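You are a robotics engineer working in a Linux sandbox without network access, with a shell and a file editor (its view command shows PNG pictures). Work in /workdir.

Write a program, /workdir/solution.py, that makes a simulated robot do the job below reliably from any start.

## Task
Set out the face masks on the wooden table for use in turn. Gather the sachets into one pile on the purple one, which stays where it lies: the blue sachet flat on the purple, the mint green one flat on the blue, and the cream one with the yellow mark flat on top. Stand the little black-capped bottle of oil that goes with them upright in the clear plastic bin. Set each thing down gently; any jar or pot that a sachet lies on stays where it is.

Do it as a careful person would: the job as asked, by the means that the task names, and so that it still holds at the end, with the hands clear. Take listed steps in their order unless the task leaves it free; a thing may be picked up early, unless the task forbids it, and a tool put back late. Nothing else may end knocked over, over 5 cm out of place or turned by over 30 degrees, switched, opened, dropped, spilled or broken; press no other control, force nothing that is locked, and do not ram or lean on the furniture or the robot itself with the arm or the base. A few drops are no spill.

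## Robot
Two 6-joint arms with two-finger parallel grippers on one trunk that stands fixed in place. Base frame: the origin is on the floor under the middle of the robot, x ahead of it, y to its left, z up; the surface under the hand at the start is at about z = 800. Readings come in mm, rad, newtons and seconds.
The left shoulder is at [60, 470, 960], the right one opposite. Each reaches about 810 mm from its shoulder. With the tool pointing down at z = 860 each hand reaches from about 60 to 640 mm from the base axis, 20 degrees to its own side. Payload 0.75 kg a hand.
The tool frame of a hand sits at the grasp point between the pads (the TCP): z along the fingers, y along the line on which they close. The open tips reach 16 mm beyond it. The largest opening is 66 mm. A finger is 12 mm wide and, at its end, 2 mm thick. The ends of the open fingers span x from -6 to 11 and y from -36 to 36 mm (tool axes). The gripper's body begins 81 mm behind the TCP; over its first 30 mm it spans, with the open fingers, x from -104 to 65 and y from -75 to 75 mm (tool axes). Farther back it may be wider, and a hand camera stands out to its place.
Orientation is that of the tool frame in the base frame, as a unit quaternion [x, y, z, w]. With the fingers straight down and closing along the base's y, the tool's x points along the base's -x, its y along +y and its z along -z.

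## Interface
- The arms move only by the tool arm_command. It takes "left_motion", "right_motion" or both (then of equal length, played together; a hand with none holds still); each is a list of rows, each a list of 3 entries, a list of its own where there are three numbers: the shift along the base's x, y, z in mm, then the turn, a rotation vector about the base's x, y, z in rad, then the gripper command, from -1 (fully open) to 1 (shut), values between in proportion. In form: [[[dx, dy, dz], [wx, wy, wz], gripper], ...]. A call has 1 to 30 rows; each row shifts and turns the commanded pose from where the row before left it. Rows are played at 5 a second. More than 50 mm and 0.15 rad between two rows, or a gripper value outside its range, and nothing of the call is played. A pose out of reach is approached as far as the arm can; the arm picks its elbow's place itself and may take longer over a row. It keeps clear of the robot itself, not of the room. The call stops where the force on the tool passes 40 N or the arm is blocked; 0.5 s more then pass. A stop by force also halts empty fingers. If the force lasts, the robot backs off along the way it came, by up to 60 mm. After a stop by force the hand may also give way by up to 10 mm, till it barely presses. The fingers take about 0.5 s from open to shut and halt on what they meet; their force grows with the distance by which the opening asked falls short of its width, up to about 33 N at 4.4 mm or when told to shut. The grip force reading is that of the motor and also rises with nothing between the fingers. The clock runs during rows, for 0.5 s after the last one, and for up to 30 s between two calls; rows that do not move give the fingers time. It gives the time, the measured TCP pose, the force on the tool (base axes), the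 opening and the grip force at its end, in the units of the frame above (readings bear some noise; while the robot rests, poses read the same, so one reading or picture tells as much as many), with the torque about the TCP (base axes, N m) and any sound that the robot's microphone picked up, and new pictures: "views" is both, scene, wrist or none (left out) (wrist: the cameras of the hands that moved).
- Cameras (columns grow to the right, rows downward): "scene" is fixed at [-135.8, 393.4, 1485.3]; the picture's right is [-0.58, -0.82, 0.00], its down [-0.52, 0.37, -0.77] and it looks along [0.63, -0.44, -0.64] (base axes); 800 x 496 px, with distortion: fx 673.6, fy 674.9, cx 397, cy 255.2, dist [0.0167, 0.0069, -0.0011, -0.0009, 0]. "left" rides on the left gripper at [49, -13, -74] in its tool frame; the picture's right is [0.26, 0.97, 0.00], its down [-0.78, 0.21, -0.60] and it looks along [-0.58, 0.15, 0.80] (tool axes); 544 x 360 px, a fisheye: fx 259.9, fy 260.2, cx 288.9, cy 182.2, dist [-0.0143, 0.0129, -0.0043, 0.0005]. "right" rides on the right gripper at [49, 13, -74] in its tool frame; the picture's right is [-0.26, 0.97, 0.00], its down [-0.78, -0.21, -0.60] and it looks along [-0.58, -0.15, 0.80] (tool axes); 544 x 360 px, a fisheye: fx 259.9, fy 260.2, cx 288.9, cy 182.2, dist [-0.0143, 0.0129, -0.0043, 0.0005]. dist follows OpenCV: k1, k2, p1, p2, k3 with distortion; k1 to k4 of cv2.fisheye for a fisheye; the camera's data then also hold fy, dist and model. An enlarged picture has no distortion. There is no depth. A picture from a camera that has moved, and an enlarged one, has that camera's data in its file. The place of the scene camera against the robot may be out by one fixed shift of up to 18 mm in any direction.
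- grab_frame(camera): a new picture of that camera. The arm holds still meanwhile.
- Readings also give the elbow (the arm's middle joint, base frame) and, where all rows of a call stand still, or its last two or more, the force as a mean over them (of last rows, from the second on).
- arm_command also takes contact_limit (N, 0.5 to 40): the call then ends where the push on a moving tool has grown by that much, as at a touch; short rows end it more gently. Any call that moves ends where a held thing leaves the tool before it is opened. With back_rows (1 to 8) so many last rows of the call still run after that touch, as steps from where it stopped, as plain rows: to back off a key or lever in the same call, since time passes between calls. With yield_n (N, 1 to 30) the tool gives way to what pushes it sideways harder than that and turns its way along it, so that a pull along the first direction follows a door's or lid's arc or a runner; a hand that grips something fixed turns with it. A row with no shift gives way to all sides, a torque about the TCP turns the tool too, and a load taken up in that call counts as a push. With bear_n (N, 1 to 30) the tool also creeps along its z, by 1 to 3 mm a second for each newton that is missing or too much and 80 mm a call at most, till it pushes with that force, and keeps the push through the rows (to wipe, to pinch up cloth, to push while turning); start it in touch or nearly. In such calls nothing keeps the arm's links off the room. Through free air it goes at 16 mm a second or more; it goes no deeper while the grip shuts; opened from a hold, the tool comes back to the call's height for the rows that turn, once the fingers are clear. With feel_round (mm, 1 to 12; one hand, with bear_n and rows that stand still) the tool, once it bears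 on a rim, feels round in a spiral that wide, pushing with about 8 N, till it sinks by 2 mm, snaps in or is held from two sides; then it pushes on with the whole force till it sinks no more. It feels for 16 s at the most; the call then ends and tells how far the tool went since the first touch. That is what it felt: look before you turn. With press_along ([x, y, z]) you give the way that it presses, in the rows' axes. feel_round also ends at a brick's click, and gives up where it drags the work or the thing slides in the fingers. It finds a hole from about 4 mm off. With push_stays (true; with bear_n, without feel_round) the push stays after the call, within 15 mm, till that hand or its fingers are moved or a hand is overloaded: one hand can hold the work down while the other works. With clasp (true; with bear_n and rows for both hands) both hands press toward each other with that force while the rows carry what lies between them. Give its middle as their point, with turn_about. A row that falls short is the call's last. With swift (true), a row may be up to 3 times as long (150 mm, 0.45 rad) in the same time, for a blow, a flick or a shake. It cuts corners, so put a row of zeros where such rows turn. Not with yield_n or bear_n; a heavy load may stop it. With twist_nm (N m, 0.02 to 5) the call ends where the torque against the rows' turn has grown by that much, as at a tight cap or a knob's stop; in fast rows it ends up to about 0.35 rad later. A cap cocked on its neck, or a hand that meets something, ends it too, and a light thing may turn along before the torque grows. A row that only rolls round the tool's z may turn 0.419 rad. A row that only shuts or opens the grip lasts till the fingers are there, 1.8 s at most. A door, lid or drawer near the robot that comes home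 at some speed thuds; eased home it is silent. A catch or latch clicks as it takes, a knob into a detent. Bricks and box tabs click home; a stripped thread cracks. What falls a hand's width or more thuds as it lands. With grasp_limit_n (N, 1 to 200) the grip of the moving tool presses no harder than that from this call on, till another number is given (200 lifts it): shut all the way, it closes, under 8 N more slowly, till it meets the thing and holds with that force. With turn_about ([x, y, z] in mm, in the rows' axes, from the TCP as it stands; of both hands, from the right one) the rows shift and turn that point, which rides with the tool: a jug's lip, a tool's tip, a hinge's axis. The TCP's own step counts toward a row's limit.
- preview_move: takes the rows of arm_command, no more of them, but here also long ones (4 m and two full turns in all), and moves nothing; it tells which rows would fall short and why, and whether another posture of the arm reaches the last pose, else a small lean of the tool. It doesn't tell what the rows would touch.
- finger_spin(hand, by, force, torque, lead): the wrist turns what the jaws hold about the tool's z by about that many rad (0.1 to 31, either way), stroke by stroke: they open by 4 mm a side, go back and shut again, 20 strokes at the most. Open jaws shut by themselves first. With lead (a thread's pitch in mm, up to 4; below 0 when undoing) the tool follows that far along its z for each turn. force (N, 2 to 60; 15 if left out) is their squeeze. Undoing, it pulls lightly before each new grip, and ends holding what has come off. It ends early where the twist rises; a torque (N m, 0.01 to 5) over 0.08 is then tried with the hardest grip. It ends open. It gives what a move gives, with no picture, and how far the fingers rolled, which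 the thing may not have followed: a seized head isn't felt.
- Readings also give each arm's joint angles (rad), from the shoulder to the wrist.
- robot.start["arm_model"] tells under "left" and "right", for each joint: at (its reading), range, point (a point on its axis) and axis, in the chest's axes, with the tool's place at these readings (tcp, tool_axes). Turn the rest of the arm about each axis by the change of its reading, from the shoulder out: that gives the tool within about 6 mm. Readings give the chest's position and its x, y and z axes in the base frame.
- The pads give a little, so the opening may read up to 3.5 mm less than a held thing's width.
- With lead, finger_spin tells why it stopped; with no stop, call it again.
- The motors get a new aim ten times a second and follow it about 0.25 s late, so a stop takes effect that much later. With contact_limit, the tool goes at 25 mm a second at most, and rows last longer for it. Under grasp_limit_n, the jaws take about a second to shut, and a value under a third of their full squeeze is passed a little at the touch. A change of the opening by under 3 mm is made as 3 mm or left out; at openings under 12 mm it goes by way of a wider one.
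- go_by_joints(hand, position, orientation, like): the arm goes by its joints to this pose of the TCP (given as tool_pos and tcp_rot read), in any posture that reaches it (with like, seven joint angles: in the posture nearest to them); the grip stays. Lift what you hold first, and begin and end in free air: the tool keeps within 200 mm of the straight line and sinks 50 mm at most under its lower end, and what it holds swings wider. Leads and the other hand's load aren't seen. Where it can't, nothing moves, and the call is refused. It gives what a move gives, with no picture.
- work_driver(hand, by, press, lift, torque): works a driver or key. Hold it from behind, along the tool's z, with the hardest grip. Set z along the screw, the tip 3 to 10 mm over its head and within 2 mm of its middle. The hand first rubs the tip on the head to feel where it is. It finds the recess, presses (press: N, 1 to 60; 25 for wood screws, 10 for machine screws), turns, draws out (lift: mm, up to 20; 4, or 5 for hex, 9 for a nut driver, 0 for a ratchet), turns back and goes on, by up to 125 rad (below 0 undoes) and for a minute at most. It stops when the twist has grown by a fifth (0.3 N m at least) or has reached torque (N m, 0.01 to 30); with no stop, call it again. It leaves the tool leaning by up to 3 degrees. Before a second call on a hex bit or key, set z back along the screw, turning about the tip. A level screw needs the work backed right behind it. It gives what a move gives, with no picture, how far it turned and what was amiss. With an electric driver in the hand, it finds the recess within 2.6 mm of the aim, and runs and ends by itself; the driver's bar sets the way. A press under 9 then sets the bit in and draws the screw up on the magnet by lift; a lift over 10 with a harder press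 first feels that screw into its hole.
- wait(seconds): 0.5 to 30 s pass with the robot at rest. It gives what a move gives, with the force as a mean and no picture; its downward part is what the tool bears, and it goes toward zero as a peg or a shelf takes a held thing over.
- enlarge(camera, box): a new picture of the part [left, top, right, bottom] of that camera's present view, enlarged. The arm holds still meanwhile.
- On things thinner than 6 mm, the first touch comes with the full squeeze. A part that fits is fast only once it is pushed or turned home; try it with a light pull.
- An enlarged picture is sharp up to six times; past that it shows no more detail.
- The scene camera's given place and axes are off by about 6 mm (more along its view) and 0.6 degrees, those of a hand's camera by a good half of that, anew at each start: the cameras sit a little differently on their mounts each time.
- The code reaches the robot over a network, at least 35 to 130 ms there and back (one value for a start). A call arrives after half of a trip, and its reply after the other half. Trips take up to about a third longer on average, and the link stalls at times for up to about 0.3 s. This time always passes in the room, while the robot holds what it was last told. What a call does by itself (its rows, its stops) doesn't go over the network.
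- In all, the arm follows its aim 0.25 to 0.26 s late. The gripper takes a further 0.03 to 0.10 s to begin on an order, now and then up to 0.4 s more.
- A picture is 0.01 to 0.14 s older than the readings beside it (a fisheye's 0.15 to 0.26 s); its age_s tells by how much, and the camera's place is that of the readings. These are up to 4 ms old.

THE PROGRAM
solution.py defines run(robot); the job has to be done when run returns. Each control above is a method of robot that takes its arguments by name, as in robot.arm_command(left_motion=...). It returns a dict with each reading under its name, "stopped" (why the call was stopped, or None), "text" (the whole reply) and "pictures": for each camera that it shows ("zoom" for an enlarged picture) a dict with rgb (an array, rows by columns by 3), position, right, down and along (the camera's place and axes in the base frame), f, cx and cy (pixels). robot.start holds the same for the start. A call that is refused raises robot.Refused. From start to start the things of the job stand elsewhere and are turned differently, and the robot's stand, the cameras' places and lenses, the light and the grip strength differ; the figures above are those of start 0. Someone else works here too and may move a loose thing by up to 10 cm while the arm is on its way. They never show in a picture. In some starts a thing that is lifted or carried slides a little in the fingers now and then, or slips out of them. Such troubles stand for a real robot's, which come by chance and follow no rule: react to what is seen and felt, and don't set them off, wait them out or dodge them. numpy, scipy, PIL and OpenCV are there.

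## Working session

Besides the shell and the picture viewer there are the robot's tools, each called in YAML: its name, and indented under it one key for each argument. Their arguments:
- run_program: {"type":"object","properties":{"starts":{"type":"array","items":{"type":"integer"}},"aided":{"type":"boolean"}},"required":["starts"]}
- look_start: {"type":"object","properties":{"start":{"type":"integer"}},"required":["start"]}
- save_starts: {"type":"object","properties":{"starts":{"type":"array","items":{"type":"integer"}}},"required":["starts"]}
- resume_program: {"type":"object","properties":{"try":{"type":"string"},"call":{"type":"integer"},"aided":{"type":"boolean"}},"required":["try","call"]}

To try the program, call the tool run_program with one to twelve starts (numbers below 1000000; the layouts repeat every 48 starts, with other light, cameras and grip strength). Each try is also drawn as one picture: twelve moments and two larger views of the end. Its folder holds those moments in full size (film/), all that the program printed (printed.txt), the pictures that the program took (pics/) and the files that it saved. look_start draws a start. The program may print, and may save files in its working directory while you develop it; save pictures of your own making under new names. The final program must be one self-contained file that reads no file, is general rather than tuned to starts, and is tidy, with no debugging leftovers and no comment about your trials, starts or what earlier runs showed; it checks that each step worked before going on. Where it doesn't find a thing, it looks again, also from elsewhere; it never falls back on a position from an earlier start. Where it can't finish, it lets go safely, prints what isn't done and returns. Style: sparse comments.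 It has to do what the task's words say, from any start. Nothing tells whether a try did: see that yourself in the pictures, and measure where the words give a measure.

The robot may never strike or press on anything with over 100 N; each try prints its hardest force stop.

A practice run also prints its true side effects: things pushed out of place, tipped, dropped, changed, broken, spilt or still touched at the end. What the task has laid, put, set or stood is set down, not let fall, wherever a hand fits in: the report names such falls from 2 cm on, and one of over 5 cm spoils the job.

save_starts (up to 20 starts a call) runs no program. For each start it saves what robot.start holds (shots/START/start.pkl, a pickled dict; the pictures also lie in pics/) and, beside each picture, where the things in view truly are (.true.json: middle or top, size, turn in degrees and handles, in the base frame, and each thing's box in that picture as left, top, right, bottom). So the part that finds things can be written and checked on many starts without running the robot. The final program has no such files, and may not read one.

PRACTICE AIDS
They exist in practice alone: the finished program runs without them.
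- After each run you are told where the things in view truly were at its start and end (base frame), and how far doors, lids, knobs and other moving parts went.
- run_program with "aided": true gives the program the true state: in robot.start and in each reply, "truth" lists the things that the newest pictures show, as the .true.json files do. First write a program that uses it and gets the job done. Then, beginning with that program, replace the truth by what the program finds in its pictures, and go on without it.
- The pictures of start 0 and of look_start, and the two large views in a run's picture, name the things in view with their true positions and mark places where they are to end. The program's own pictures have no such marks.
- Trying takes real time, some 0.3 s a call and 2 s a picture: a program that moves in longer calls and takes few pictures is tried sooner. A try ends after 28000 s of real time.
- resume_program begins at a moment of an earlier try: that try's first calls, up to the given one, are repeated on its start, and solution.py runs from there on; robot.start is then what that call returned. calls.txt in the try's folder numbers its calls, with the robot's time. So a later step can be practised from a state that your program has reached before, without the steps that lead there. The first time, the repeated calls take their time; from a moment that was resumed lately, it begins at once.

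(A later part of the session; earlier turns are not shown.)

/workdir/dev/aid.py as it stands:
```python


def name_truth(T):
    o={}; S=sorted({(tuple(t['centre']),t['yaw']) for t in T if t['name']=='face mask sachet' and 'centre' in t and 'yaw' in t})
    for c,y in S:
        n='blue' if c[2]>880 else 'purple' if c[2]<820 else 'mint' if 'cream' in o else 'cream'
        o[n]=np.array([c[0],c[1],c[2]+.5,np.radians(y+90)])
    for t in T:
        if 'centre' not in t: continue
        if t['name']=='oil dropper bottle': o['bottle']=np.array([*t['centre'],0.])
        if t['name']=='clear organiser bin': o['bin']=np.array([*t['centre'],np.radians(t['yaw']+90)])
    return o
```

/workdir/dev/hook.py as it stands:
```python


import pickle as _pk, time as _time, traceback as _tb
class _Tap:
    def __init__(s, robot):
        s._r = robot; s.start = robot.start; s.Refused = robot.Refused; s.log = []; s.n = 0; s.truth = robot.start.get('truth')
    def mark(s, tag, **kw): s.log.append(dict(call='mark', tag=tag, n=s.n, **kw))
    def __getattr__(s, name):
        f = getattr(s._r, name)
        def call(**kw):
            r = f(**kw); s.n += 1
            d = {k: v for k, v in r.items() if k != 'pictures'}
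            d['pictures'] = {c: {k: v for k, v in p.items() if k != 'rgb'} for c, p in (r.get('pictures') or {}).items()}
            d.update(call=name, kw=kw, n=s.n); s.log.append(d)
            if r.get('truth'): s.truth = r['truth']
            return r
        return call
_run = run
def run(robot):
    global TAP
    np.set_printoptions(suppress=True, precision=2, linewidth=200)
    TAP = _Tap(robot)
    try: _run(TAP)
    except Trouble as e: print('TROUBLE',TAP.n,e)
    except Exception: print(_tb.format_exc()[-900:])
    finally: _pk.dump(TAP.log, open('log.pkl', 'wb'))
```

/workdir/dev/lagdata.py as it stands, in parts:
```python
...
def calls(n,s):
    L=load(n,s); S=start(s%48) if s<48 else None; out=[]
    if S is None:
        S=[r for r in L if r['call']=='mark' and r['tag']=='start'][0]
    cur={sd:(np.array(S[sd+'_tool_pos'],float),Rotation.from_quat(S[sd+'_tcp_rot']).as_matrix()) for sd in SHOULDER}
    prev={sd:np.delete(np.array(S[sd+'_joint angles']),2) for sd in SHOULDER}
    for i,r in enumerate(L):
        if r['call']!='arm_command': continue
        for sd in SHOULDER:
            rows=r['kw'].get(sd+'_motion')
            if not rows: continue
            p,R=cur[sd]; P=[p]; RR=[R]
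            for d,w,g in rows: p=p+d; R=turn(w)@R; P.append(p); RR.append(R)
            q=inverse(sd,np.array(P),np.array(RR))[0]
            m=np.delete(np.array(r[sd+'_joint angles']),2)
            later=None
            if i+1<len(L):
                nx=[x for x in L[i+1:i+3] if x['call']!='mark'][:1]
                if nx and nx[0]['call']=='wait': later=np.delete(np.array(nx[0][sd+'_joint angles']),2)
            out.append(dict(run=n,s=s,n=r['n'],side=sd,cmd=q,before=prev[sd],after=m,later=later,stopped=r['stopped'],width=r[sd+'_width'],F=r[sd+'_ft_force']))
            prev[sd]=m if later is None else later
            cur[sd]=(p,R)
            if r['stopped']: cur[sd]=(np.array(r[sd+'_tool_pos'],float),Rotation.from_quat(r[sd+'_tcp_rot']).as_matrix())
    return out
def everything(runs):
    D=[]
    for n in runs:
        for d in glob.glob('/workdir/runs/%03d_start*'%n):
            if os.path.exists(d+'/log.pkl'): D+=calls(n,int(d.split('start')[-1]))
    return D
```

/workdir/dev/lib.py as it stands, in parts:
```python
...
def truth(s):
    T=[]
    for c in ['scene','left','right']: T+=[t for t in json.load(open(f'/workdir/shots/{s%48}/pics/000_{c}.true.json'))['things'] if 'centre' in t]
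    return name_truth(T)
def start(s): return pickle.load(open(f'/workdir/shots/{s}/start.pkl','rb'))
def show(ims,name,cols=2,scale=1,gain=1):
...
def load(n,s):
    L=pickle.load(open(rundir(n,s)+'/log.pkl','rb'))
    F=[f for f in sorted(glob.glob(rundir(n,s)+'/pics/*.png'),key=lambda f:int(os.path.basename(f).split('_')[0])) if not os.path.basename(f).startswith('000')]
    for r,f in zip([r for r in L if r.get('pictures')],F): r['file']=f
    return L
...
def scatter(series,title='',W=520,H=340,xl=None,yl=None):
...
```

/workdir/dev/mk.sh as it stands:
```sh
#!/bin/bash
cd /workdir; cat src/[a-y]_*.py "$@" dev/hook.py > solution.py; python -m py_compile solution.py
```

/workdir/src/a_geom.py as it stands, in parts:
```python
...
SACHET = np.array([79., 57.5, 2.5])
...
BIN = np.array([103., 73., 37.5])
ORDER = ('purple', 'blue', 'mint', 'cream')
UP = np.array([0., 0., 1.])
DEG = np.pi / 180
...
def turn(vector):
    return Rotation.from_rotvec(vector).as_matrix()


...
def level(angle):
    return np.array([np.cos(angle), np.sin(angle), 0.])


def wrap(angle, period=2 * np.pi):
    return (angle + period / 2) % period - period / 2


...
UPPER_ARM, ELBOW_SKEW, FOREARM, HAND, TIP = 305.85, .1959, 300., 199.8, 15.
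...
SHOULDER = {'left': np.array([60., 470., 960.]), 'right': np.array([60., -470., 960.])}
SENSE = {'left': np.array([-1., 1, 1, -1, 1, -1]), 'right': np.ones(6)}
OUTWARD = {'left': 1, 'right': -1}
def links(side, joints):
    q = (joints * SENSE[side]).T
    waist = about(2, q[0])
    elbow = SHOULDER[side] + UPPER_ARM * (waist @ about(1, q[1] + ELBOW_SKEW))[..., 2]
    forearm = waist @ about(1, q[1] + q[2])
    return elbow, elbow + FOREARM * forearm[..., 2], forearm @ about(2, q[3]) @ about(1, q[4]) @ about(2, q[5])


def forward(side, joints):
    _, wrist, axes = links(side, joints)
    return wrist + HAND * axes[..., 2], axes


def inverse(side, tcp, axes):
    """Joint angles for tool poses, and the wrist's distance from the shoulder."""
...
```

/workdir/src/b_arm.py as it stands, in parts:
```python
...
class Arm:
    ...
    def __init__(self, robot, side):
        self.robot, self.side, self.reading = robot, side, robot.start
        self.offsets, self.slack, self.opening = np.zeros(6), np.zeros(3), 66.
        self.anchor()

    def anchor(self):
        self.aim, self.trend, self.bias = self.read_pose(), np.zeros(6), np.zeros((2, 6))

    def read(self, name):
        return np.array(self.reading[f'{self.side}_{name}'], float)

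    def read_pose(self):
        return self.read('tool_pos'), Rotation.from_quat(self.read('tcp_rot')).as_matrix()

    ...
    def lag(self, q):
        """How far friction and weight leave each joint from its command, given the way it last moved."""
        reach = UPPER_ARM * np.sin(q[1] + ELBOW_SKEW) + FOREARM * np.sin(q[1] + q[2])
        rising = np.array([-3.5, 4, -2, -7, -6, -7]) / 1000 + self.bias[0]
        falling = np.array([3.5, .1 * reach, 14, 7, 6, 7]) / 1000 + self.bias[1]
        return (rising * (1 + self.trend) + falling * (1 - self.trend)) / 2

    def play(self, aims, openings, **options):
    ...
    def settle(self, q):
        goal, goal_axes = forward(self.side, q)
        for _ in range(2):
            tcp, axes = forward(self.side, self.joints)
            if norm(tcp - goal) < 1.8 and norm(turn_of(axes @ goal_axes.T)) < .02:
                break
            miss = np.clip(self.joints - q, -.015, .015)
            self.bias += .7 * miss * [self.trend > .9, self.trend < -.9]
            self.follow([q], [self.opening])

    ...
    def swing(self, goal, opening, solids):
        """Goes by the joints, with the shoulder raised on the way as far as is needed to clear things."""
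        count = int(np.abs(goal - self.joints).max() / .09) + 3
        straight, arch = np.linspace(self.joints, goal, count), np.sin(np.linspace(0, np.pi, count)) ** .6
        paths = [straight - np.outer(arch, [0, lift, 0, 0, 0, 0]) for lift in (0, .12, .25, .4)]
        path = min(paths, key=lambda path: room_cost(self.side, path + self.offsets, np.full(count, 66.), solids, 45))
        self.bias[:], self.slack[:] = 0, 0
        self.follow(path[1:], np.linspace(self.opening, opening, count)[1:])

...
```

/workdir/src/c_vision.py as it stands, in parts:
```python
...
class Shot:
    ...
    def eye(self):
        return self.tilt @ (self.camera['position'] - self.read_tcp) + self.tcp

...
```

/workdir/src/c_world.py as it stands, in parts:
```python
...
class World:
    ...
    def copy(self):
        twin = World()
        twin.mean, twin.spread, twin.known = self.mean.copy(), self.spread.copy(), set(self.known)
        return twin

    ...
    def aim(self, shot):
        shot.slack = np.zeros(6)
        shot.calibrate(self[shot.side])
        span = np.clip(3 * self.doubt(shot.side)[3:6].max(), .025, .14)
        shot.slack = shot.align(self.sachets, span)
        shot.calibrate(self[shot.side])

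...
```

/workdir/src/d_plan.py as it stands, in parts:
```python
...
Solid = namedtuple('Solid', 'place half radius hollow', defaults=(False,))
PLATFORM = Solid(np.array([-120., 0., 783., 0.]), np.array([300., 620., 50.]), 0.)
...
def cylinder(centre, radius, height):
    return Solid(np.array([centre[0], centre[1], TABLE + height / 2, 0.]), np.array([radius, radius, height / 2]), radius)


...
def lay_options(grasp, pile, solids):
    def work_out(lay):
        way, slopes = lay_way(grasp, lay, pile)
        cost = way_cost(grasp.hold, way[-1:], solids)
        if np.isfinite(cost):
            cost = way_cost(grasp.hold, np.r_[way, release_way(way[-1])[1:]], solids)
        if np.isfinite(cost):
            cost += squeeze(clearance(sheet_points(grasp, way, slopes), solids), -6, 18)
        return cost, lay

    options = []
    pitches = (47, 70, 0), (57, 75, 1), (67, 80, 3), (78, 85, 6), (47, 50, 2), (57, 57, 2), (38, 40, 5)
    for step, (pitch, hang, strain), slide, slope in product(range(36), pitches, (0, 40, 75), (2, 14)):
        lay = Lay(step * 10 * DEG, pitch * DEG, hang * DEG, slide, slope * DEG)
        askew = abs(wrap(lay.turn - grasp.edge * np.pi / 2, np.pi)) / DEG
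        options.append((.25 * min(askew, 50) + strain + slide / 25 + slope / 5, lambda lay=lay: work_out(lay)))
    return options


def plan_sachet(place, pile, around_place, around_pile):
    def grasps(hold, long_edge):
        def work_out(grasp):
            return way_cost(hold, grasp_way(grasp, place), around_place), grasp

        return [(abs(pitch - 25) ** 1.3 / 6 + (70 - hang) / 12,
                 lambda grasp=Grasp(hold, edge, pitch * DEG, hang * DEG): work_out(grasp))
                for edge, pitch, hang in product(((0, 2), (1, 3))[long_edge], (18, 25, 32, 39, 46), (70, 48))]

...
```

View /workdir/view/a.png

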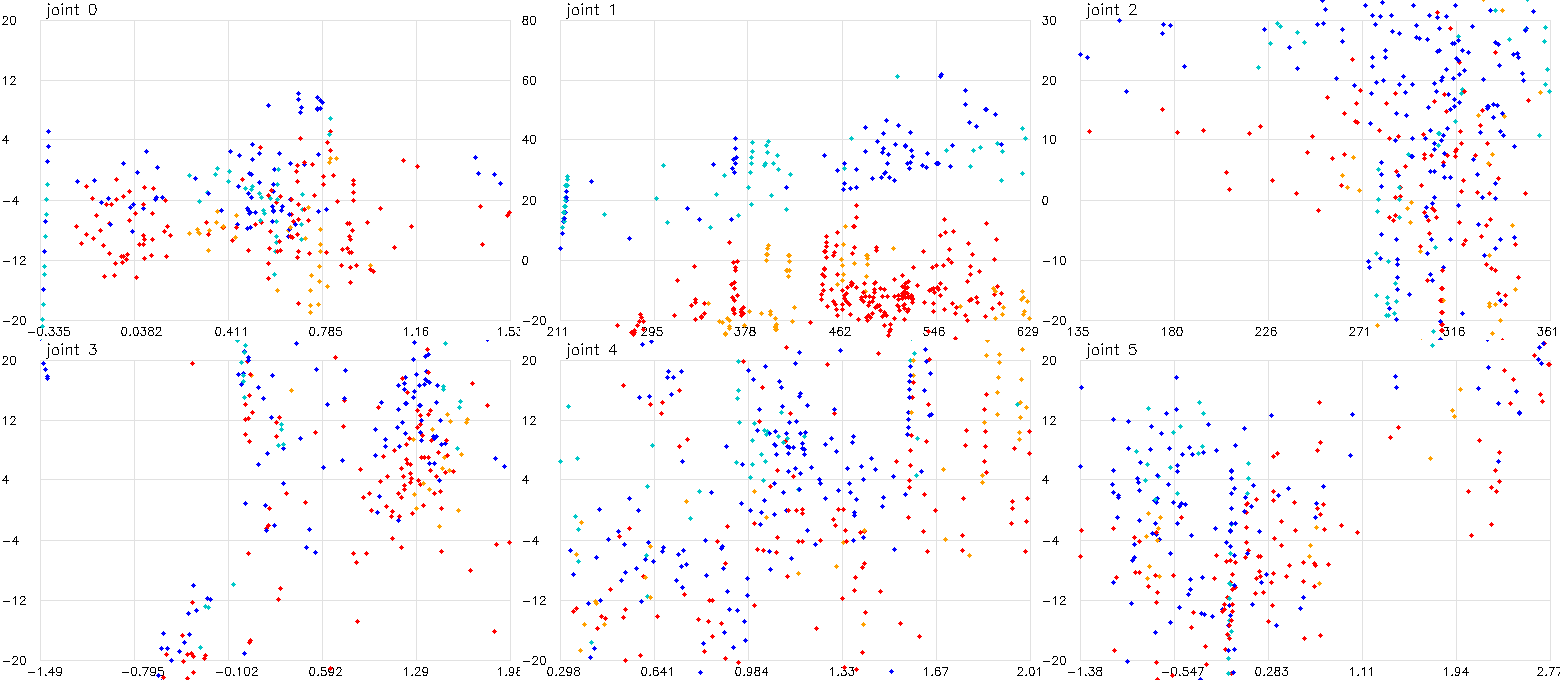

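```bash
cd /workdir; python - <<'EOF'
exec(open('/workdir/dev/lagdata.py').read())
D=calls(14,1)
for d in D:
    if d['side']=='left' and d['n']<100:
        p,R=forward('left',d['cmd'][-1]); p2,R2=forward('left',d['after'])
        print(d['n'],len(d['cmd'])-1,'e',((d['after']-d['cmd'][-1])*1000).round().astype(int),'mv',((d['after']-d['before'])*1000).round().astype(int),'dp',(p2-p).round(),'later',None if d['later'] is None else ((d['later']-d['after'])*1000).round().astype(int))
L=load(14,1)
print([r['text'] for r in L if r.get('n')==75 and 'text' in r][0][:900])
print(start(1)['left_tool_pos'],start(1)['left_tcp_rot'],start(1)['left_joint angles'],forward('left',np.delete(np.array(start(1)['left_joint angles']),2))[0])
EOF
```

```text
2 10 e [ -2  33 -15  11   8   5] mv [-128 -122 -326   17  386 -756] dp [ 5. -5. -8.] later [ 0  0 -2  0  0  0]
5 4 e [  0   6 -12   9  18  -6] mv [ -97  236 -227   41 -201   11] dp [-2. -1.  1.] later [-2  3 -5  1  0  0]
8 6 e [ -9   5 -10  13   8  -5] mv [401  35 -50 -10  20  29] dp [2. 1. 1.] later [ 2  2 -2  0  0  0]
11 16 e [-16  20 -22  17  11 -20] mv [-1218  -841   995   -32  -100   -69] dp [4. 2. 2.] later None
59 15 e [ -4 -11  24  -1  -8  11] mv [ 195 1176 -737 1144    7 -173] dp [-2.  2. -1.] later None
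60 4 e [-2 -6 19  7 -8  9] mv [ 2  5 -5  8  0 -2] dp [-1.  0. -1.] later [ 0  0 -2  0  0  0]
62 4 e [-2 -6 15  7 -8  9] mv [ 0  0 -2  0  0  0] dp [-0.  0. -0.] later [ 0  2  0  0 -2  0]
65 7 e [ -3 -12  13   6   0   7] mv [  16   71  100   13  -97 -143] dp [-2.  1.  4.] later [0 0 0 0 0 0]
68 6 e [ -4 -15  19   8  -4   0] mv [  19  102   26   22  -70 -113] dp [-1.  2.  4.] later None
69 1 e [ -3 -15  37  17 -15 -11] mv [ 2 10  2 -5  1  3] dp [-3.  0. -0.] later None
70 1 e [  0 -16  36  12 -14  -1] mv [  0   5 -12 -12   7  12] dp [-3. -1.  0.] later [0 0 0 0 0 0]
73 4 e [-1 36 18  7  0  0] mv [ 54   0   8  28 -41  14] dp [ -6.  -0. -22.] later None
74 1 e [ 3 36 20 14 -4  7] mv [  0 -17 -14  -2  -4  -5] dp [ -5.  -3. -23.] later None
75 1 e [  4 -12  17  10 -11   1] mv [ -2  16   6  -5   4 -10] dp [-1. -2.  3.] later None
76 4 e [  1  -7  23  14 -12   7] mv [-21   7  -2  -5  14   0] dp [-1. -1. -1.] later None
77 4 e [  1  -6  23  14 -12   7] mv [0 1 0 0 0 0] dp [-2. -1. -2.] later [0 0 0 0 0 0]
79 20 e [ -3  45 -20   4   0   6] mv [ 267 -307 -445 -840  282  792] dp [  7.  -1. -17.] later None
81 16 e [  1  -1   9 -12   2   2] mv [ 506   54   17 -597 -480 1745] dp [-0.  2. -3.] later None
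85 8 e [  5  12 -17 -11  34   0] mv [  -1  159  -26  -21 -118   37] dp [-3.  1. -4.] later None
86 1 e [  7  50 -16 -19  19   9] mv [  0 -19   7   0 -25   2] dp [  0.  -1. -27.] later None
87 1 e [  6  50 -17 -25  24  11] mv [-2 -4  9  5 -3  0] dp [  0.   0. -27.] later None
91 24 e [  3  -5  -3 -31  15  27] mv [  64  -83  548 -197 -421  305] dp [1. 2. 4.] later None
92 1 e [  8  -4  -1 -30  11  26] mv [-3  3  7  9  0 -7] dp [-1. -1.  3.] later None
93 1 e [  8   0  -2 -31  14  30] mv [-2  2  0  9  7 -7] dp [-1.  0.  1.] later None
95 2 e [  8  -3   9 -22  13  28] mv [ -5  10 -35  26  38 -26] dp [-4.  2. -2.] later None
96 7 e [  0  38  -8 -23  15  17] mv [ 26 -87 148 -72 -78  89] dp [  0.   5. -19.] later None
97 12 e [  3  42   0 -25  12  19] mv [  23 -232 -204  168  436 -220] dp [  3.   1. -23.] later None
98 26 e [-5  8 -7 12  7 -2] mv [ -189   316  -588   358   499 -2227] dp [ 0.  0. -3.] later [ 0  0  0  1  0 -2]
time: 126.0
left_tool_pos: [585.8, 304.9, 872.3]
left_tcp_rot: [-0.023, 0.836, -0.548, -0.004]
left_ft_force: [3.2, -0.7, 3.4]
left_torque: [0.2, -0.1, 0.3]
left_width: 46.0
left_finger_force: 0.0
left_joint angles: [-0.035, 0.866, 0.0, 1.257, 1.208, 1.374, -0.483]
left_elbow: [327.0, 479.1, 1109.0]
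right_tool_pos: [282.4, -541.3, 1113.7]
right_tcp_rot: [0.134, 0.987, -0.005, 0.09]
right_ft_force: [3.2, -0.3, 1.4]
right_torque: [-0.03, -0.22, -0.01]
right_width: 66.0
right_finger_force: 0.0
right_joint angles: [-0.332, -0.515, 0.0, 1.885, 0.024, 1.593, -0.061]
right_elbow: [-30.9, -439.2, 1250.0]
left joints allow a turn about the tool's z of: [2.443, -3.491]
chest position: [-0.1, -0.0, 960.0]
chest axes: [[1.0, 0.0, 0.0], [0.0, 1.0, 0.0], [0.0, 0.0, 1.0]]
[367.5, 200.4, 1009.4] [0.001, 1.0, 0.003, -0.004] [0.721, 0.183, 0.0, 1.504, 0.0, 1.464, 0.719] [ 367.39  199.85 1009.58]
```

```bash
cd /workdir; cat > dev/l2.py <<'EOF'
exec(open('/workdir/dev/lagdata.py').read())
D=everything([12,13,14])
groups={}
dead=set()
for d in D:
    k=(d['run'],d['s'],d['side'])
    if d['stopped']: dead.add(k)
    if k not in dead: groups.setdefault(k,[]).append(d)
groups={k:v for k,v in groups.items() if len(v)>25}
def feats(d,q):
    ax_=forward(d['side'],q)[1][:,2]; h=ax_@level(q[0]*SENSE[d['side']][0])
    fore=300*np.sin(q[1]+q[2])+80*h
    return [1,UPPER_ARM*np.sin(q[1]+ELBOW_SKEW)+fore,fore,1,1,1]
rows=[];rhs=[];meta=[]
G=len(groups)
for g,(k,v) in enumerate(groups.items()):
    for d in v:
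        q=d['after'] if d['later'] is None else d['later']; c=d['cmd']; p,R=forward(d['side'],c[-1])
        J=np.array([(inverse(d['side'],p+e[:3],turn(e[3:])@R if 0 else R@turn(e[3:]))[0]-c[-1]) for e in np.diag([.1]*3+[1e-4]*3)]).T/np.array([.1]*3+[1e-4]*3)
        f=feats(d,q)
        for j in range(6):
            mv=(q-d['before'])[j]; last=c[-1,j]-c[max(0,len(c)-3),j]
            if abs(mv)<.006 or mv*last<=0 or (len(c)>3 and abs(last)<(.01 if j!=1 else .02)) or abs(c[-1,j]-c[-2,j])>.06: continue
            if j==1 and (c[:,1].max()-c[:,1].min())>abs(c[-1,1]-c[0,1])+.002 and abs(last)<.06: continue
            r=np.zeros(6*G+24); r[6*g:6*g+6]=J[j]; o=6*G+4*j+2*(mv<0); r[o]=1
            if j in(1,2): r[o+1]=(f[j]-300*(3-j)*.8)/1000
            rows.append(r); rhs.append((q-c[-1])[j]); meta.append((g,j,mv>0,f[j],d['later'] is not None))
A=np.array(rows); b=np.array(rhs); w=np.ones(len(b))
for _ in range(8):
    x=np.linalg.lstsq(np.r_[A*w[:,None],np.eye(A.shape[1])*1e-5],np.r_[b*w,np.zeros(A.shape[1])],rcond=None)[0]; r=b-A@x; w=1/np.sqrt(1+(r/.003)**2)
for g,k in enumerate(groups): 
    S=start(k[1]); print(k,x[6*g:6*g+3].round(1),(x[6*g+3:6*g+6]*1000).round(),S[k[2]+'_tcp_rot'],S[k[2]+'_tool_pos'])
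print((x[6*G:].reshape(6,4)*1000).round(1))
M=np.array(meta,float); ims=[]
for j in range(6):
    m=M[:,1]==j; print(j,'res',np.median(np.abs(r[m]))*1000,np.std(r[m])*1000)
    e=(b-A[:,:6*G]@x[:6*G])*1000
    ims.append(scatter([((M[i,3] if j in(1,2) else M[i,0],e[i]),(255,0,0) if M[i,2] else (0,0,255)) for i in np.where(m)[0]],'joint %d'%j,yl={1:(-20,80),2:(-20,30)}.get(j,(-20,20))))
show(ims,'a',cols=3)
EOF
python dev/l2.py 2>&1 | tail -40
```

```text
(12, 4, 'left') [ 0.8 -0.5  8.1] [ 12. -15.   1.] [0.0, 1.0, 0.004, -0.004] [389.7, 222.0, 1009.4]
(12, 3, 'left') [-1.1  0.8  6.3] [ 11. -11.  -2.] [0.0, 1.0, 0.003, -0.004] [349.2, 230.6, 1050.3]
(12, 29, 'left') [-1.   0.9  6.8] [ 13. -11.   2.] [0.001, 1.0, 0.004, -0.004] [297.2, 192.6, 1111.1]
(12, 0, 'left') [-1.2  1.6  7.1] [ 13. -11.  -0.] [0.001, 1.0, 0.004, -0.003] [299.9, 189.6, 1111.7]
(14, 21, 'left') [-1.   1.5  6.6] [13. -8. -1.] [0.001, 1.0, 0.003, -0.001] [287.3, 207.7, 1131.1]
(14, 1, 'right') [-0.6 -1.2  9.3] [-18. -11.  -1.] [-0.001, 1.0, -0.005, -0.003] [276.4, -86.4, 1081.2]
(14, 1, 'left') [ 0.6 -0.7  7.5] [ 12. -12.  -2.] [0.001, 1.0, 0.003, -0.004] [367.5, 200.4, 1009.4]
(14, 29, 'right') [ 0.1 -0.9 10. ] [-20. -12.  -1.] [-0.001, 1.0, -0.005, -0.003] [280.2, -74.7, 1080.4]
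(14, 29, 'left') [-1.   0.8  6.6] [ 12. -12.   4.] [0.001, 1.0, 0.004, -0.004] [297.2, 192.6, 1111.1]
[[-3.5  0.   2.2 -0. ]
 [ 4.7 21.8 43.5 91.2]
 [ 0.2  3.5 13.9 35.6]
 [-4.1  0.   1.9 -0. ]
 [-4.9 -0.   2.2 -0. ]
 [-4.1 -0.   1.8  0. ]]
0 res 1.1474398270460273 1.7340056294722384
1 res 1.3977203352143683 2.845646793438393
2 res 2.66738515287705 5.051380752612135
3 res 2.4988820026746166 4.6660823578161486
4 res 2.0937376553473928 4.289683164407589
5 res 2.4509749706513047 4.5891226944718655
```

View /workdir/view/a.png

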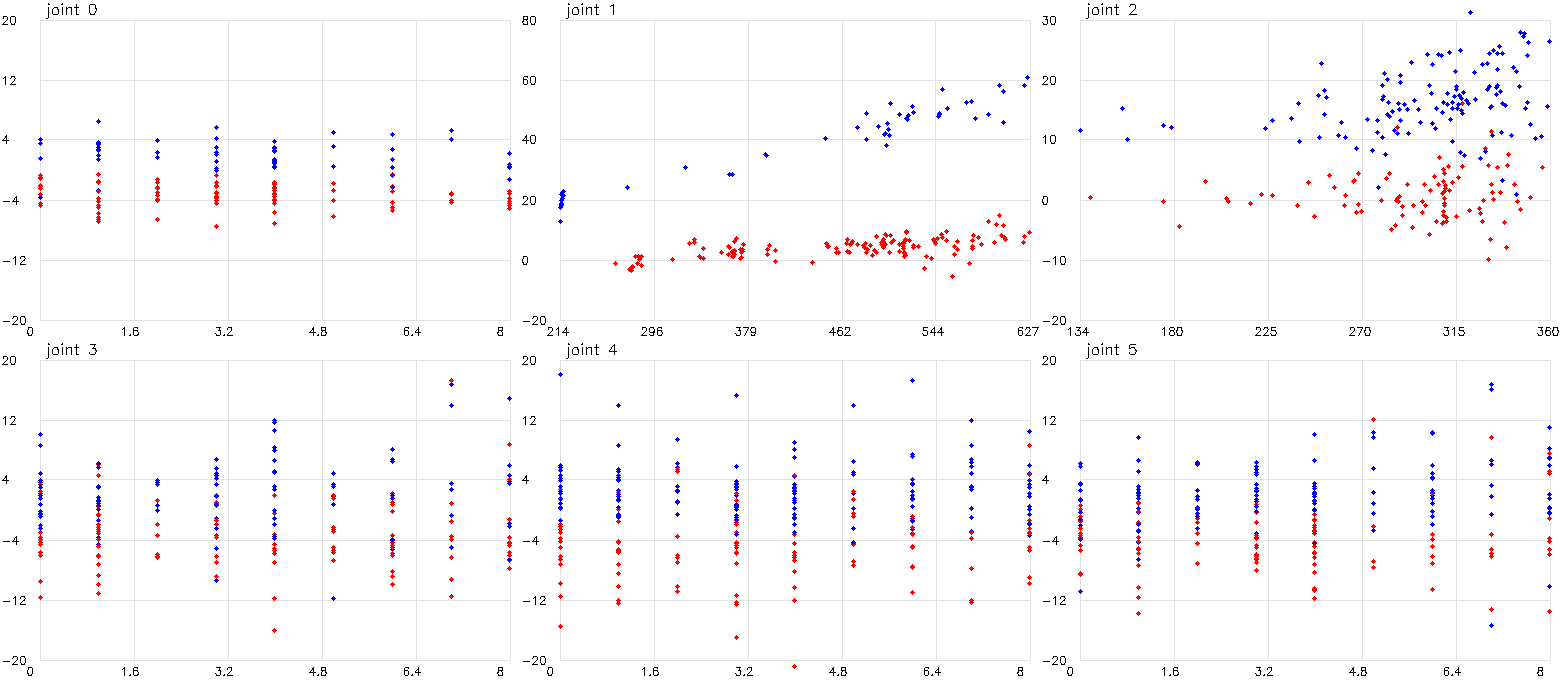

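```bash
cd /workdir; python - <<'EOF'
import re
p='src/b_arm.py'; s=open(p).read()
s=s.replace('''        self.anchor()

    def anchor(self):
        self.aim, self.trend, self.bias = self.read_pose(), np.zeros(6), np.zeros((2, 6))
''','''        self.forget_aim()

    def forget_aim(self):
        self.aim, self.trend, self.bias, self.anchored = self.read_pose(), np.zeros(6), np.zeros(6), False

    def anchor(self):
        """Rows count from the commanded pose, which only a move by the joints makes known exactly."""
        tcp, axes = self.read_pose()
        self.aim, self.anchored = (tcp + 20 * UP, axes), True
        self.reading = self.robot.go_by_joints(hand=self.side, position=self.aim[0].tolist(), like=self.read('joint angles').tolist(),
                                               orientation=Rotation.from_matrix(axes).as_quat().tolist())
''')
s=s.replace('''        reach = UPPER_ARM * np.sin(q[1] + ELBOW_SKEW) + FOREARM * np.sin(q[1] + q[2])
        rising = np.array([-3.5, 4, -2, -7, -6, -7]) / 1000 + self.bias[0]
        falling = np.array([3.5, .1 * reach, 14, 7, 6, 7]) / 1000 + self.bias[1]
        return (rising * (1 + self.trend) + falling * (1 - self.trend)) / 2
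''','''        elbow, wrist, axes = links(self.side, q)
        weight = (wrist + 80 * axes[:, 2] - [SHOULDER[self.side], elbow]) @ level(q[0] * SENSE[self.side][0])
        rising = np.array([-3.3, .022 * weight[0] - 6, 0, -4, -4, -4])
        falling = np.array([2.5, .09 * weight[0], .036 * weight[1] + 5, 2.5, 2.5, 2.5])
        return (rising * (1 + self.trend) + falling * (1 - self.trend)) / 2000 + self.bias
''')
s=s.replace('''                self.anchor()
                raise''','''                self.forget_aim()
                raise''')
s=s.replace("self.bias += .7 * miss * [self.trend > .9, self.trend < -.9]","self.bias += .7 * miss * (np.abs(self.trend) > .9)")
s=s.replace('''        count = int(np.abs(goal - self.joints).max() / .09) + 3
''','''        if not self.anchored:
            self.anchor()
        count = int(np.abs(goal - self.joints).max() / .09) + 3
''')
open(p,'w').write(s)
p='src/d_plan.py'; s=open(p).read()
s=s.replace("(0, 40, 75), (2, 14))","(0, 40, 75), (14,))").replace("(18, 25, 32, 39, 46), (70, 48))","(18, 24, 29), (70, 48))").replace("abs(pitch - 25) ** 1.3 / 6","abs(pitch - 22) ** 1.3 / 6")
open(p,'w').write(s)
p='dev/hook.py'; s=open(p).read()
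s=s.replace("    TAP = _Tap(robot)\n","    TAP = _Tap(robot); TAP.mark('start', **{k: v for k, v in robot.start.items() if k not in ('pictures', 'arm_model', 'text')})\n")
open(p,'w').write(s)
p='dev/lagdata.py'; s=open(p).read()
s=s.replace("        if r['call']!='arm_command': continue\n","""        if r['call']=='go_by_joints':
            sd=r['kw']['hand']; cur[sd]=(np.array(r['kw']['position']),Rotation.from_quat(r['kw']['orientation']).as_matrix()); prev[sd]=np.delete(np.array(r[sd+'_joint angles']),2)
        if r['call']!='arm_command': continue
""")
open(p,'w').write(s)
EOF
cat > dev/tplan.py <<'EOF'
exec(open('/workdir/dev/lib.py').read())
from multiprocessing import Pool
def one(s):
    W=truth(s); out='%2d'%s; t0=time.time()
    pile=W['purple'].copy()
    for i,n in enumerate(ORDER[1:]):
        base=[PLATFORM,cylinder(W['bottle'],16,83),Solid(W['bin'],BIN,15.)]+[Solid(W[k],SACHET,8.) for k in ORDER[i+2:]]
        st={k:cylinder(W[k],37,W[k][2]-802.5) for k in ORDER[1:]}
        try: g,l=plan_sachet(W[n],pile,base+[v for k,v in st.items() if k!=n],base+list(st.values()))
        except Trouble: out+=' | NONE'; continue
        finally: pile[2]+=5
        out+=' | %s%s%+3d h%+4d p%d/%d > %+4d a%2d p%d/%d s%2d'%(g.hold.side[0],'u' if g.hold.roll*OUTWARD[g.hold.side]<0 else 'd',round(g.hold.lean/DEG),round(wrap(W[n][3]+g.edge*np.pi/2)/DEG),round(g.pitch/DEG),round(g.hang/DEG),round(wrap(pile[3]+l.turn)/DEG),round(abs(wrap(l.turn-g.edge*np.pi/2,np.pi))/DEG),round(l.pitch/DEG),round(l.hang/DEG),l.slide)
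        if os.environ.get('ONLY'): break
    return out+' %ds'%(time.time()-t0)
if __name__=='__main__':
    S=[int(a) for a in sys.argv[1:]] or range(48)
    with Pool(2) as p:
        for o in p.imap(one,S): print(o,flush=True)
EOF
export OMP_NUM_THREADS=1 OPENBLAS_NUM_THREADS=1; dev/mk.sh dev/aid.py dev/spy.py; ONLY=1 python dev/tplan.py | paste - - 
```

```text
 0 | ld-20 h  +0 p24/48 >  +36 a30 p67/80 s 0 4s	 1 | ru +0 h +90 p24/70 >  +42 a30 p47/50 s40 4s
 2 | ld-20 h  +0 p24/48 >  +21 a20 p67/80 s40 4s	 3 | ru +0 h +90 p24/70 >  +28 a20 p38/40 s75 3s
 4 | ld-20 h  +0 p24/48 >  +11 a40 p57/57 s 0 2s	 5 | ru +0 h +90 p24/70 >  +36 a40 p57/57 s75 4s
 6 | ld +0 h  +0 p24/48 >   +3 a10 p57/57 s 0 4s	 7 | ru+20 h +90 p24/70 >   +0 a 0 p78/85 s 0 5s
 8 | ld +0 h  +0 p24/48 >  -44 a30 p57/57 s 0 4s	 9 | ld-20 h  +0 p24/48 >   -2 a30 p67/80 s40 4s
10 | ld +0 h  +0 p24/48 >  -50 a 0 p57/57 s 0 3s	11 | lu-20 h -90 p29/70 >  -69 a 0 p57/57 s 0 3s
12 | ru +0 h +90 p24/70 >  +54 a60 p57/57 s40 5s	13 | ru +0 h +90 p24/70 >  +42 a70 p47/50 s40 4s
14 | ru +0 h +90 p24/70 >  +30 a 0 p38/40 s40 3s	15 | ru +0 h +90 p29/70 >  +91 a20 p47/50 s75 3s
16 | ru +0 h +90 p24/70 >  +14 a30 p47/50 s75 4s	17 | ru +0 h +90 p24/70 >  +50 a60 p57/57 s75 5s
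18 | ld-20 h  +0 p24/70 >  +23 a20 p57/57 s40 3s	19 | ru +0 h +90 p24/70 >  +86 a40 p47/50 s40 3s
20 | ru +0 h +90 p24/70 >  +27 a60 p47/50 s40 3s	21 | ld-20 h  +0 p24/48 >   +2 a30 p67/80 s40 4s
22 | rd +0 h  +0 p24/70 >  +32 a 0 p47/50 s75 3s	23 | ru +0 h +90 p24/70 >  +32 a80 p47/50 s40 3s
24 | ru +0 h +90 p24/70 >  +62 a 0 p47/50 s75 1s	25 | ru +0 h +90 p24/70 >  +19 a20 p47/50 s40 4s
26 | ld-20 h  +0 p24/70 >  +34 a 0 p67/80 s40 2s	27 | ld-38 h  +0 p24/70 >  +34 a80 p47/50 s 0 3s
28 | ru +0 h +90 p24/70 >  +84 a10 p38/40 s40 1s	29 | ru +0 h +90 p24/70 >  +24 a20 p38/40 s40 3s
30 | ru +0 h +90 p24/70 >  +26 a50 p57/57 s 0 4s	31 | ru +0 h +90 p24/70 >  +31 a10 p57/57 s40 1s
32 | ld +0 h  +0 p24/48 >  -69 a10 p57/57 s75 4s	33 | ld-38 h  +0 p24/48 >  +34 a 0 p57/57 s40 4s
34 | lu-20 h -90 p29/70 >  -73 a20 p67/80 s40 4s	35 | ru +0 h +90 p29/70 >  +45 a40 p57/57 s 0 3s
36 | ld +0 h  +0 p24/70 >   +2 a20 p57/57 s 0 4s	37 | ru +0 h +90 p24/70 >  +24 a10 p38/40 s40 4s
38 | ld-38 h  +0 p24/70 >  +38 a 0 p78/85 s 0 4s	39 | ru +0 h +90 p24/70 >  +37 a90 p47/50 s40 4s
40 | ru +0 h +90 p24/70 >  +80 a 0 p47/50 s75 1s	41 | ru +0 h +90 p24/70 >  +38 a 0 p57/57 s40 2s
42 | ld +0 h  +0 p24/48 >   +3 a 0 p47/50 s40 2s	43 | lu-20 h -90 p29/70 >  -10 a20 p57/57 s40 4s
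44 | ld-20 h  +0 p24/48 >  -26 a60 p57/57 s75 3s	45 | ru +0 h +90 p24/70 >  +25 a 0 p47/50 s75 2s
46 | ld-38 h  +0 p24/70 >  +70 a20 p67/80 s40 4s	47 | ld +0 h  +0 p24/70 >  +26 a 0 p67/80 s40 4s
```

run_program:
  starts: [3,4,21,29]
  aided: true

```text
start 3: the program ran to its end; ended at 229 s after 125 calls; force stops 0; side effects: none; picture: runs/015_start3/film.png
truly, at the start (base frame, mm): oil dropper bottle middle [350.0, 66.0, 840.0], turned -90.0 degrees; clear organiser bin top [451.0, -131.0, 803.0], turned 4.0 degrees; face mask sachet middle [320.0, -74.0, 897.0], turned -90.0 degrees; face mask sachet middle [555.0, 116.0, 802.0], turned -172.0 degrees; face mask sachet middle [530.0, 276.0, 855.0], turned -90.0 degrees; face mask sachet middle [330.0, 206.0, 855.0], turned -90.0 degrees; clay mask jar middle [330.0, 206.0, 825.0], turned -90.0 degrees; cotton bud pot middle [320.0, -74.0, 847.0], turned -90.0 degrees; lid middle [350.0, 66.0, 874.0], turned -90.0 degrees; clear organiser bin middle [451.0, -131.0, 837.0], turned 4.0 degrees
truly, at the end (base frame, mm): oil dropper bottle middle [350.0, 66.0, 840.0], turned -90.0 degrees; clear organiser bin top [451.0, -131.0, 803.0], turned 4.0 degrees; face mask sachet middle [572.0, 76.0, 806.0]; face mask sachet middle [555.0, 116.0, 802.0], turned -172.0 degrees; face mask sachet middle [568.0, 103.0, 811.0]; face mask sachet middle [569.0, 99.0, 815.0]; lid middle [530.0, 274.0, 848.0], turned -90.0 degrees; face cream jar middle [530.0, 274.0, 825.0], turned -90.0 degrees; lid middle [350.0, 66.0, 874.0], turned -90.0 degrees; lid middle [330.0, 204.0, 848.0], turned -90.0 degrees; clay mask jar middle [330.0, 204.0, 825.0], turned -90.0 degrees; cotton bud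 pot middle [320.0, -71.0, 847.0], turned -90.0 degrees; clear organiser bin middle [451.0, -131.0, 837.0], turned 4.0 degrees
survey 6 bl(6,-1,1,0) cr(6,0,2,0) mi(7,0,0,0) pu(8,-1,0,0) bo(5,2,0,0) bi(6,-2,0,0)
blue ru+0 h+90 p24/70 [-11|3|6][-15|-5|27][-15|-5|29][28|-24|11]  watch blue failed at 60
 > +28 a20 p38/40 s75 z14 seen [ 3. -6.] true [ -4. -43.   4.]
mint lu+0 h-90 p24/70 [-11|9|-5][-10|7|-6]  watch blue failed at 82
[-12|8|-5]  watch blue failed at 86
[-11|7|-3] > -2 a10 p57/57 s0 z14 seen [ 13. -13.] true [ 12. -14.   8.]
cream lu+0 h-90 p24/70 [-11|11|-0][-11|9|-4][-12|9|-4][-9|8|-2] > -2 a10 p57/57 s0 z14 seen [ 14. -16.] true [ 13. -13.   8.]

start 4: the program ran to its end; ended at 202 s after 117 calls; force stops 0; side effects: none; picture: runs/015_start4/film.png
truly, at the start (base frame, mm): oil dropper bottle middle [450.0, 66.0, 840.0], turned -90.0 degrees; clear organiser bin top [564.0, -148.0, 803.0], turned -175.0 degrees; face mask sachet middle [420.0, -74.0, 897.0], turned -90.0 degrees; face mask sachet middle [615.0, 119.0, 802.0], turned 141.0 degrees; face mask sachet middle [630.0, 276.0, 855.0], turned -90.0 degrees; face mask sachet middle [430.0, 206.0, 855.0], turned -90.0 degrees; clay mask jar middle [430.0, 206.0, 825.0], turned -90.0 degrees; lid middle [450.0, 66.0, 874.0], turned -90.0 degrees; cotton bud pot middle [420.0, -74.0, 847.0], turned -90.0 degrees; face cream jar middle [630.0, 276.0, 825.0], turned -90.0 degrees; clear organiser bin middle [564.0, -148.0, 837.0], turned -175.0 degrees
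truly, at the end (base frame, mm): oil dropper bottle middle [450.0, 66.0, 840.0], turned -90.0 degrees; clear organiser bin top [564.0, -148.0, 803.0], turned -175.0 degrees; face mask sachet middle [637.0, 129.0, 807.0]; face mask sachet middle [614.0, 121.0, 802.0], turned 144.0 degrees; face mask sachet middle [623.0, 122.0, 811.0]; face mask sachet middle [625.0, 112.0, 815.0]; lid middle [430.0, 203.0, 848.0], turned -90.0 degrees; lid middle [631.0, 274.0, 848.0], turned -89.0 degrees; lid middle [450.0, 66.0, 874.0], turned -90.0 degrees; clay mask jar middle [430.0, 203.0, 825.0], turned -90.0 degrees; face cream jar middle [631.0, 274.0, 825.0], turned -89.0 degrees; cotton bud pot middle [420.0, -74.0, 847.0], turned -90.0 degrees; clear organiser bin middle [564.0, -148.0, 837.0], turned -175.0 degrees
truly, parts that move: dial turns from 0 (shut) to 355 (open) degrees: 0 at the start, 0 to 0 on the way, 0 at the end
survey 5 bl(4,0,1,0) cr(1,1,0,1) pu(3,2,0,1) mi(1,4,0,1) bo(2,2,0,0) bi(6,0,0,0)
blue ld-20 h+0 p24/48 [-11|-4|-27][-12|-8|-26][32|-8|60][-12|-5|-30] > +12 a40 p57/57 s0 z14 seen [17. 12.] true [18. 11.  4.]
mint lu-20 h-89 p24/70 [-12|-2|-28][-11|2|-26][-11|3|-24][-10|2|-22] > -68 a30 p57/57 s0 z14 seen [-6.  6.] true [-2.  6.  8.]
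cream lu+0 h-89 p24/70 [-9|0|-5][-2|7|-11][-2|10|-5][-1|10|-0] > -38 a0 p57/57 s40 z14 seen [7. 1.] true [4. 7. 8.]

start 21: the program ran to its end; ended at 209 s after 130 calls; force stops 0; side effects: none; picture: runs/015_start21/film.png
truly, at the start (base frame, mm): oil dropper bottle middle [400.0, 69.0, 840.0], turned -90.0 degrees; clear organiser bin top [527.0, -109.0, 803.0], turned 2.0 degrees; face mask sachet middle [370.0, -71.0, 897.0], turned -90.0 degrees; face mask sachet middle [536.0, 114.0, 802.0], turned 62.0 degrees; face mask sachet middle [580.0, 279.0, 855.0], turned -90.0 degrees; face mask sachet middle [380.0, 209.0, 855.0], turned -90.0 degrees; cotton bud pot middle [370.0, -71.0, 847.0], turned -90.0 degrees; lid middle [400.0, 69.0, 874.0], turned -90.0 degrees; clear organiser bin middle [527.0, -109.0, 837.0], turned 2.0 degrees; clay mask jar middle [380.0, 209.0, 825.0], turned -90.0 degrees; face cream jar middle [580.0, 279.0, 825.0], turned -90.0 degrees
truly, at the end (base frame, mm): oil dropper bottle middle [400.0, 69.0, 840.0], turned -90.0 degrees; clear organiser bin top [527.0, -109.0, 803.0], turned 2.0 degrees; face mask sachet middle [549.0, 98.0, 807.0]; face mask sachet middle [536.0, 114.0, 802.0], turned 62.0 degrees; face mask sachet middle [516.0, 102.0, 811.0]; face mask sachet middle [515.0, 101.0, 815.0]; lid middle [400.0, 69.0, 874.0], turned -90.0 degrees; lid middle [380.0, 208.0, 848.0], turned -90.0 degrees; lid middle [580.0, 277.0, 848.0], turned -90.0 degrees; clay mask jar middle [380.0, 208.0, 825.0], turned -90.0 degrees; face cream jar middle [580.0, 277.0, 825.0], turned -90.0 degrees; cotton bud pot middle [370.0, -71.0, 847.0], turned -90.0 degrees; clear organiser bin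 middle [527.0, -109.0, 837.0], turned 2.0 degrees
survey 5 bl(-2,-1,0,-1) cr(2,0,0,-1) pu(1,-3,0,0) mi(3,-2,0,-1) bo(0,1,0,0) bi(-2,-4,0,-1)
blue ld-20 h-1 p24/48 [-12|1|-14][-13|0|-16][-16|-5|74][-14|-0|-4] > +2 a30 p67/80 s40 z14 seen [ 12. -18.] true [ 12. -18.   4.]
mint lu-20 h-91 p24/70 [20|19|-89][14|-4|-65][21|15|-65][-6|-10|-42] > -118 a0 p67/80 s0 z14 seen [23. -3.] true [ 8. 19.  4.]
cream lu-20 h-90 p24/70   watch cream failed at 106
[-13|3|-12][-12|2|-19][39|31|3][30|29|-9] > -118 a0 p57/75 s0 z14 seen [ 22. -13.] true [ 8. 19.  4.]

start 29: the program ran to its end; ended at 199 s after 124 calls; force stops 0; side effects: none; picture: runs/015_start29/film.png
truly, at the start (base frame, mm): oil dropper bottle middle [450.0, 49.0, 840.0], turned -90.0 degrees; clear organiser bin top [556.0, -184.0, 803.0], turned 178.0 degrees; face mask sachet middle [420.0, -91.0, 897.0], turned -90.0 degrees; face mask sachet middle [618.0, 62.0, 802.0], turned 44.0 degrees; face mask sachet middle [630.0, 259.0, 855.0], turned -90.0 degrees; face mask sachet middle [430.0, 189.0, 855.0], turned -90.0 degrees; cotton bud pot middle [420.0, -91.0, 847.0], turned -90.0 degrees; lid middle [450.0, 49.0, 874.0], turned -90.0 degrees; clay mask jar middle [430.0, 189.0, 825.0], turned -90.0 degrees; clear organiser bin middle [556.0, -184.0, 837.0], turned 178.0 degrees; face cream jar middle [630.0, 259.0, 825.0], turned -90.0 degrees
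truly, at the end (base frame, mm): oil dropper bottle middle [450.0, 49.0, 840.0], turned -90.0 degrees; clear organiser bin top [556.0, -184.0, 803.0], turned 178.0 degrees; face mask sachet middle [628.0, 47.0, 807.0]; face mask sachet middle [618.0, 62.0, 802.0], turned 44.0 degrees; face mask sachet middle [625.0, 43.0, 810.0]; face mask sachet middle [610.0, 44.0, 814.0]; lid middle [450.0, 49.0, 874.0], turned -90.0 degrees; lid middle [430.0, 188.0, 848.0], turned -90.0 degrees; lid middle [631.0, 257.0, 848.0], turned -91.0 degrees; clay mask jar middle [430.0, 188.0, 825.0], turned -90.0 degrees; face cream jar middle [631.0, 257.0, 825.0], turned -91.0 degrees; cotton bud pot middle [420.0, -89.0, 847.0], turned -90.0 degrees; clear organiser bin middle [556.0, -184.0, 837.0], turned 178.0 degrees; dial middle [0.0, -720.0, 868.0], turned to 0.0 degrees (shut 0.0, open 355.0); kitchen timer middle [0.0, -720.0, 837.0], turned -170.0 degrees
truly, parts that move: dial turns from 0 (shut) to 355 (open) degrees: 0 at the start, 0 to 0 on the way, 0 at the end
survey 5 bl(2,-4,1,0) cr(1,-3,0,1) pu(3,-3,0,0) mi(1,-2,0,0) bo(0,-2,0,0) bi(4,-6,0,1)
blue ru+0 h+90 p24/70 [-11|-5|7][-14|-6|-14][-9|-5|-19][-7|-8|3] > +34 a10 p38/40 s40 z14 seen [  3. -13.] true [  5. -13.   4.]
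mint lu-20 h-90 p24/70 [-5|0|-10][-7|2|-9][-8|5|-14][-4|6|-17] > -76 a60 p57/57 s40 z14 seen [17.  3.] true [17.  6.  4.]
cream lu+0 h-89 p24/70 [-14|-0|3][-10|4|-8][-10|6|-8][-8|6|-10] > -56 a80 p47/50 s40 z14 seen [  9. -15.] true [18. -0.  4.]
```

```bash
cd /workdir; sed -i 's/everything(\[12,13,14\])/everything([int(a) for a in sys.argv[1:]])/; s/S=start(k\[1\]); print(k,x\[6\*g:6\*g+3\].round(1),(x\[6\*g+3:6\*g+6\]\*1000).round(),.*$/print(k,x[6*g:6*g+3].round(1),(x[6*g+3:6*g+6]*1000).round())/; s/len(v)>25/len(v)>15/' dev/l2.py; python dev/l2.py 15; python - <<'EOF'
exec(open('/workdir/dev/lagdata.py').read())
L=load(15,3); print([r['text'] for r in L if r['call']=='go_by_joints'][0][:300])
D=calls(15,3)
for d in D:
    if d['side']=='left' and 60<d['n']<100:
        p,R=forward('left',d['cmd'][-1]); p2,R2=forward('left',d['after'])
        print(d['n'],len(d['cmd'])-1,'e',((d['after']-d['cmd'][-1])*1000).round().astype(int),'mv',((d['after']-d['before'])*1000).round().astype(int))
EOF
```

```text
(15, 21, 'left') [-0.4  0.4  0.5] [ 1.  1. -0.]
(15, 29, 'right') [-0.1 -0.4  0.1] [-1.  0.  3.]
(15, 29, 'left') [ 0.7 -0.   0.3] [-3.  0.  4.]
(15, 4, 'left') [0.4 0.2 0.2] [-1.  2.  1.]
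(15, 3, 'right') [-0.7 -0.   0.2] [1. 1. 0.]
(15, 3, 'left') [0.2 0.8 0.4] [-2.  0.  1.]
[[-3.  -0.   2.6 -0. ]
 [ 5.4 17.4 42.8 81.6]
 [ 0.5 -8.8 13.1 40.8]
 [-2.7  0.   4.3  0. ]
 [-4.2  0.   2.6  0. ]
 [-3.7 -0.   2.5 -0. ]]
0 res 0.9027861074207494 1.4822481781761367
1 res 2.1224431135738535 3.097256896338538
2 res 2.68928968441994 4.506534695662487
3 res 2.6819787647068485 5.144422201748998
4 res 2.219058182335657 3.7508446649767246
5 res 2.9047761254632407 4.824280322422465
time: 0.9
left_tool_pos: [349.1, 230.6, 1050.4]
left_tcp_rot: [0.0, 1.0, 0.003, -0.004]
left_ft_force: [-1.6, 0.6, -1.3]
left_torque: [-0.19, -0.07, 0.02]
left_width: 66.1
left_finger_force: 0.1
left_joint angles: [0.691, 0.059, 0.0, 1.531, 0.002, 1.562, 0.689]
left_elbow: [120.0, 421.0, 1255.8]
rig
61 14 e [ 0  8 -3 -8 -4  0] mv [-777   28  382 1103  215 -384]
62 4 e [ 0  8 -1 -8 -4  0] mv [0 0 2 0 0 0]
64 4 e [ 0  8  1 -8 -4 -3] mv [ 0  0  2  0  0 -3]
67 7 e [-5  6 -3 -7  3 -1] mv [  31   91   89   24 -110 -155]
70 6 e [-1  7 -4 -7  1  6] mv [  25  114   22   28  -74 -114]
73 4 e [-4 50 -9 -9  8  0] mv [ 57  -2   4  33 -36  16]
74 4 e [ 2 21  7  0 -8 -2] mv [-19   0   3  -9   5 -14]
75 4 e [ 2 21  4 -7  1  0] mv [ 0  0 -3 -7  9  2]
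77 19 e [-3  9 11  0 -2 -8] mv [ 298 -276 -522 -848  225  913]
79 16 e [-5  1 22 11 -8 -7] mv [ 491  136 -160 -695 -351 2042]
83 8 e [-4 10  6  6 16 -8] mv [   2  148   -5  -28 -122   59]
87 24 e [-1  3  4  0  1  2] mv [  96 -106  591 -220 -396  393]
89 2 e [ 4  3 19 -1 -6  6] mv [ -9   7 -28  21  12 -28]
90 7 e [ -5  44   1   9   0 -14] mv [ 40 -63 117 -45 -23  80]
91 12 e [-5 40 16  4 -6  2] mv [  31 -230 -221  173  400 -251]
92 30 e [ 1  4 15 -2 -2  3] mv [ -272   159  -306   464   275 -2555]
95 16 e [  2  25  -7 -18   6  10] mv [-651 -589 1311 1180  -29 -599]
98 7 e [ -4  -6  -2 -11   1   8] mv [  58  184   80  111 -126 -250]
```

```bash
cd /workdir; python - <<'EOF'
exec(open('/workdir/dev/lib.py').read())
ims=[]
for n,s,rng in ((15,3,(36,58)),(15,21,(30,54))):
    L=load(n,s); R=[r for r in L if r.get('file') and rng[0]<=r['n']<=rng[1]]
    print([r['n'] for r in R])
    R=R[-6:]
    for r in R:
        im=cv2.imread(r['file'])[:,:,::-1].astype(float); im*=110/im.mean(); im=np.clip(im,0,255).astype(np.uint8).copy(); cv2.putText(im,str(r['n']),(5,20),0,.7,(255,255,0),2); ims.append(im)
show(ims,'a',cols=3,scale=.9)
EOF
```

```text
[36, 42, 44, 46, 49, 51, 53]
[32, 39, 41, 43, 47, 49, 53]
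```

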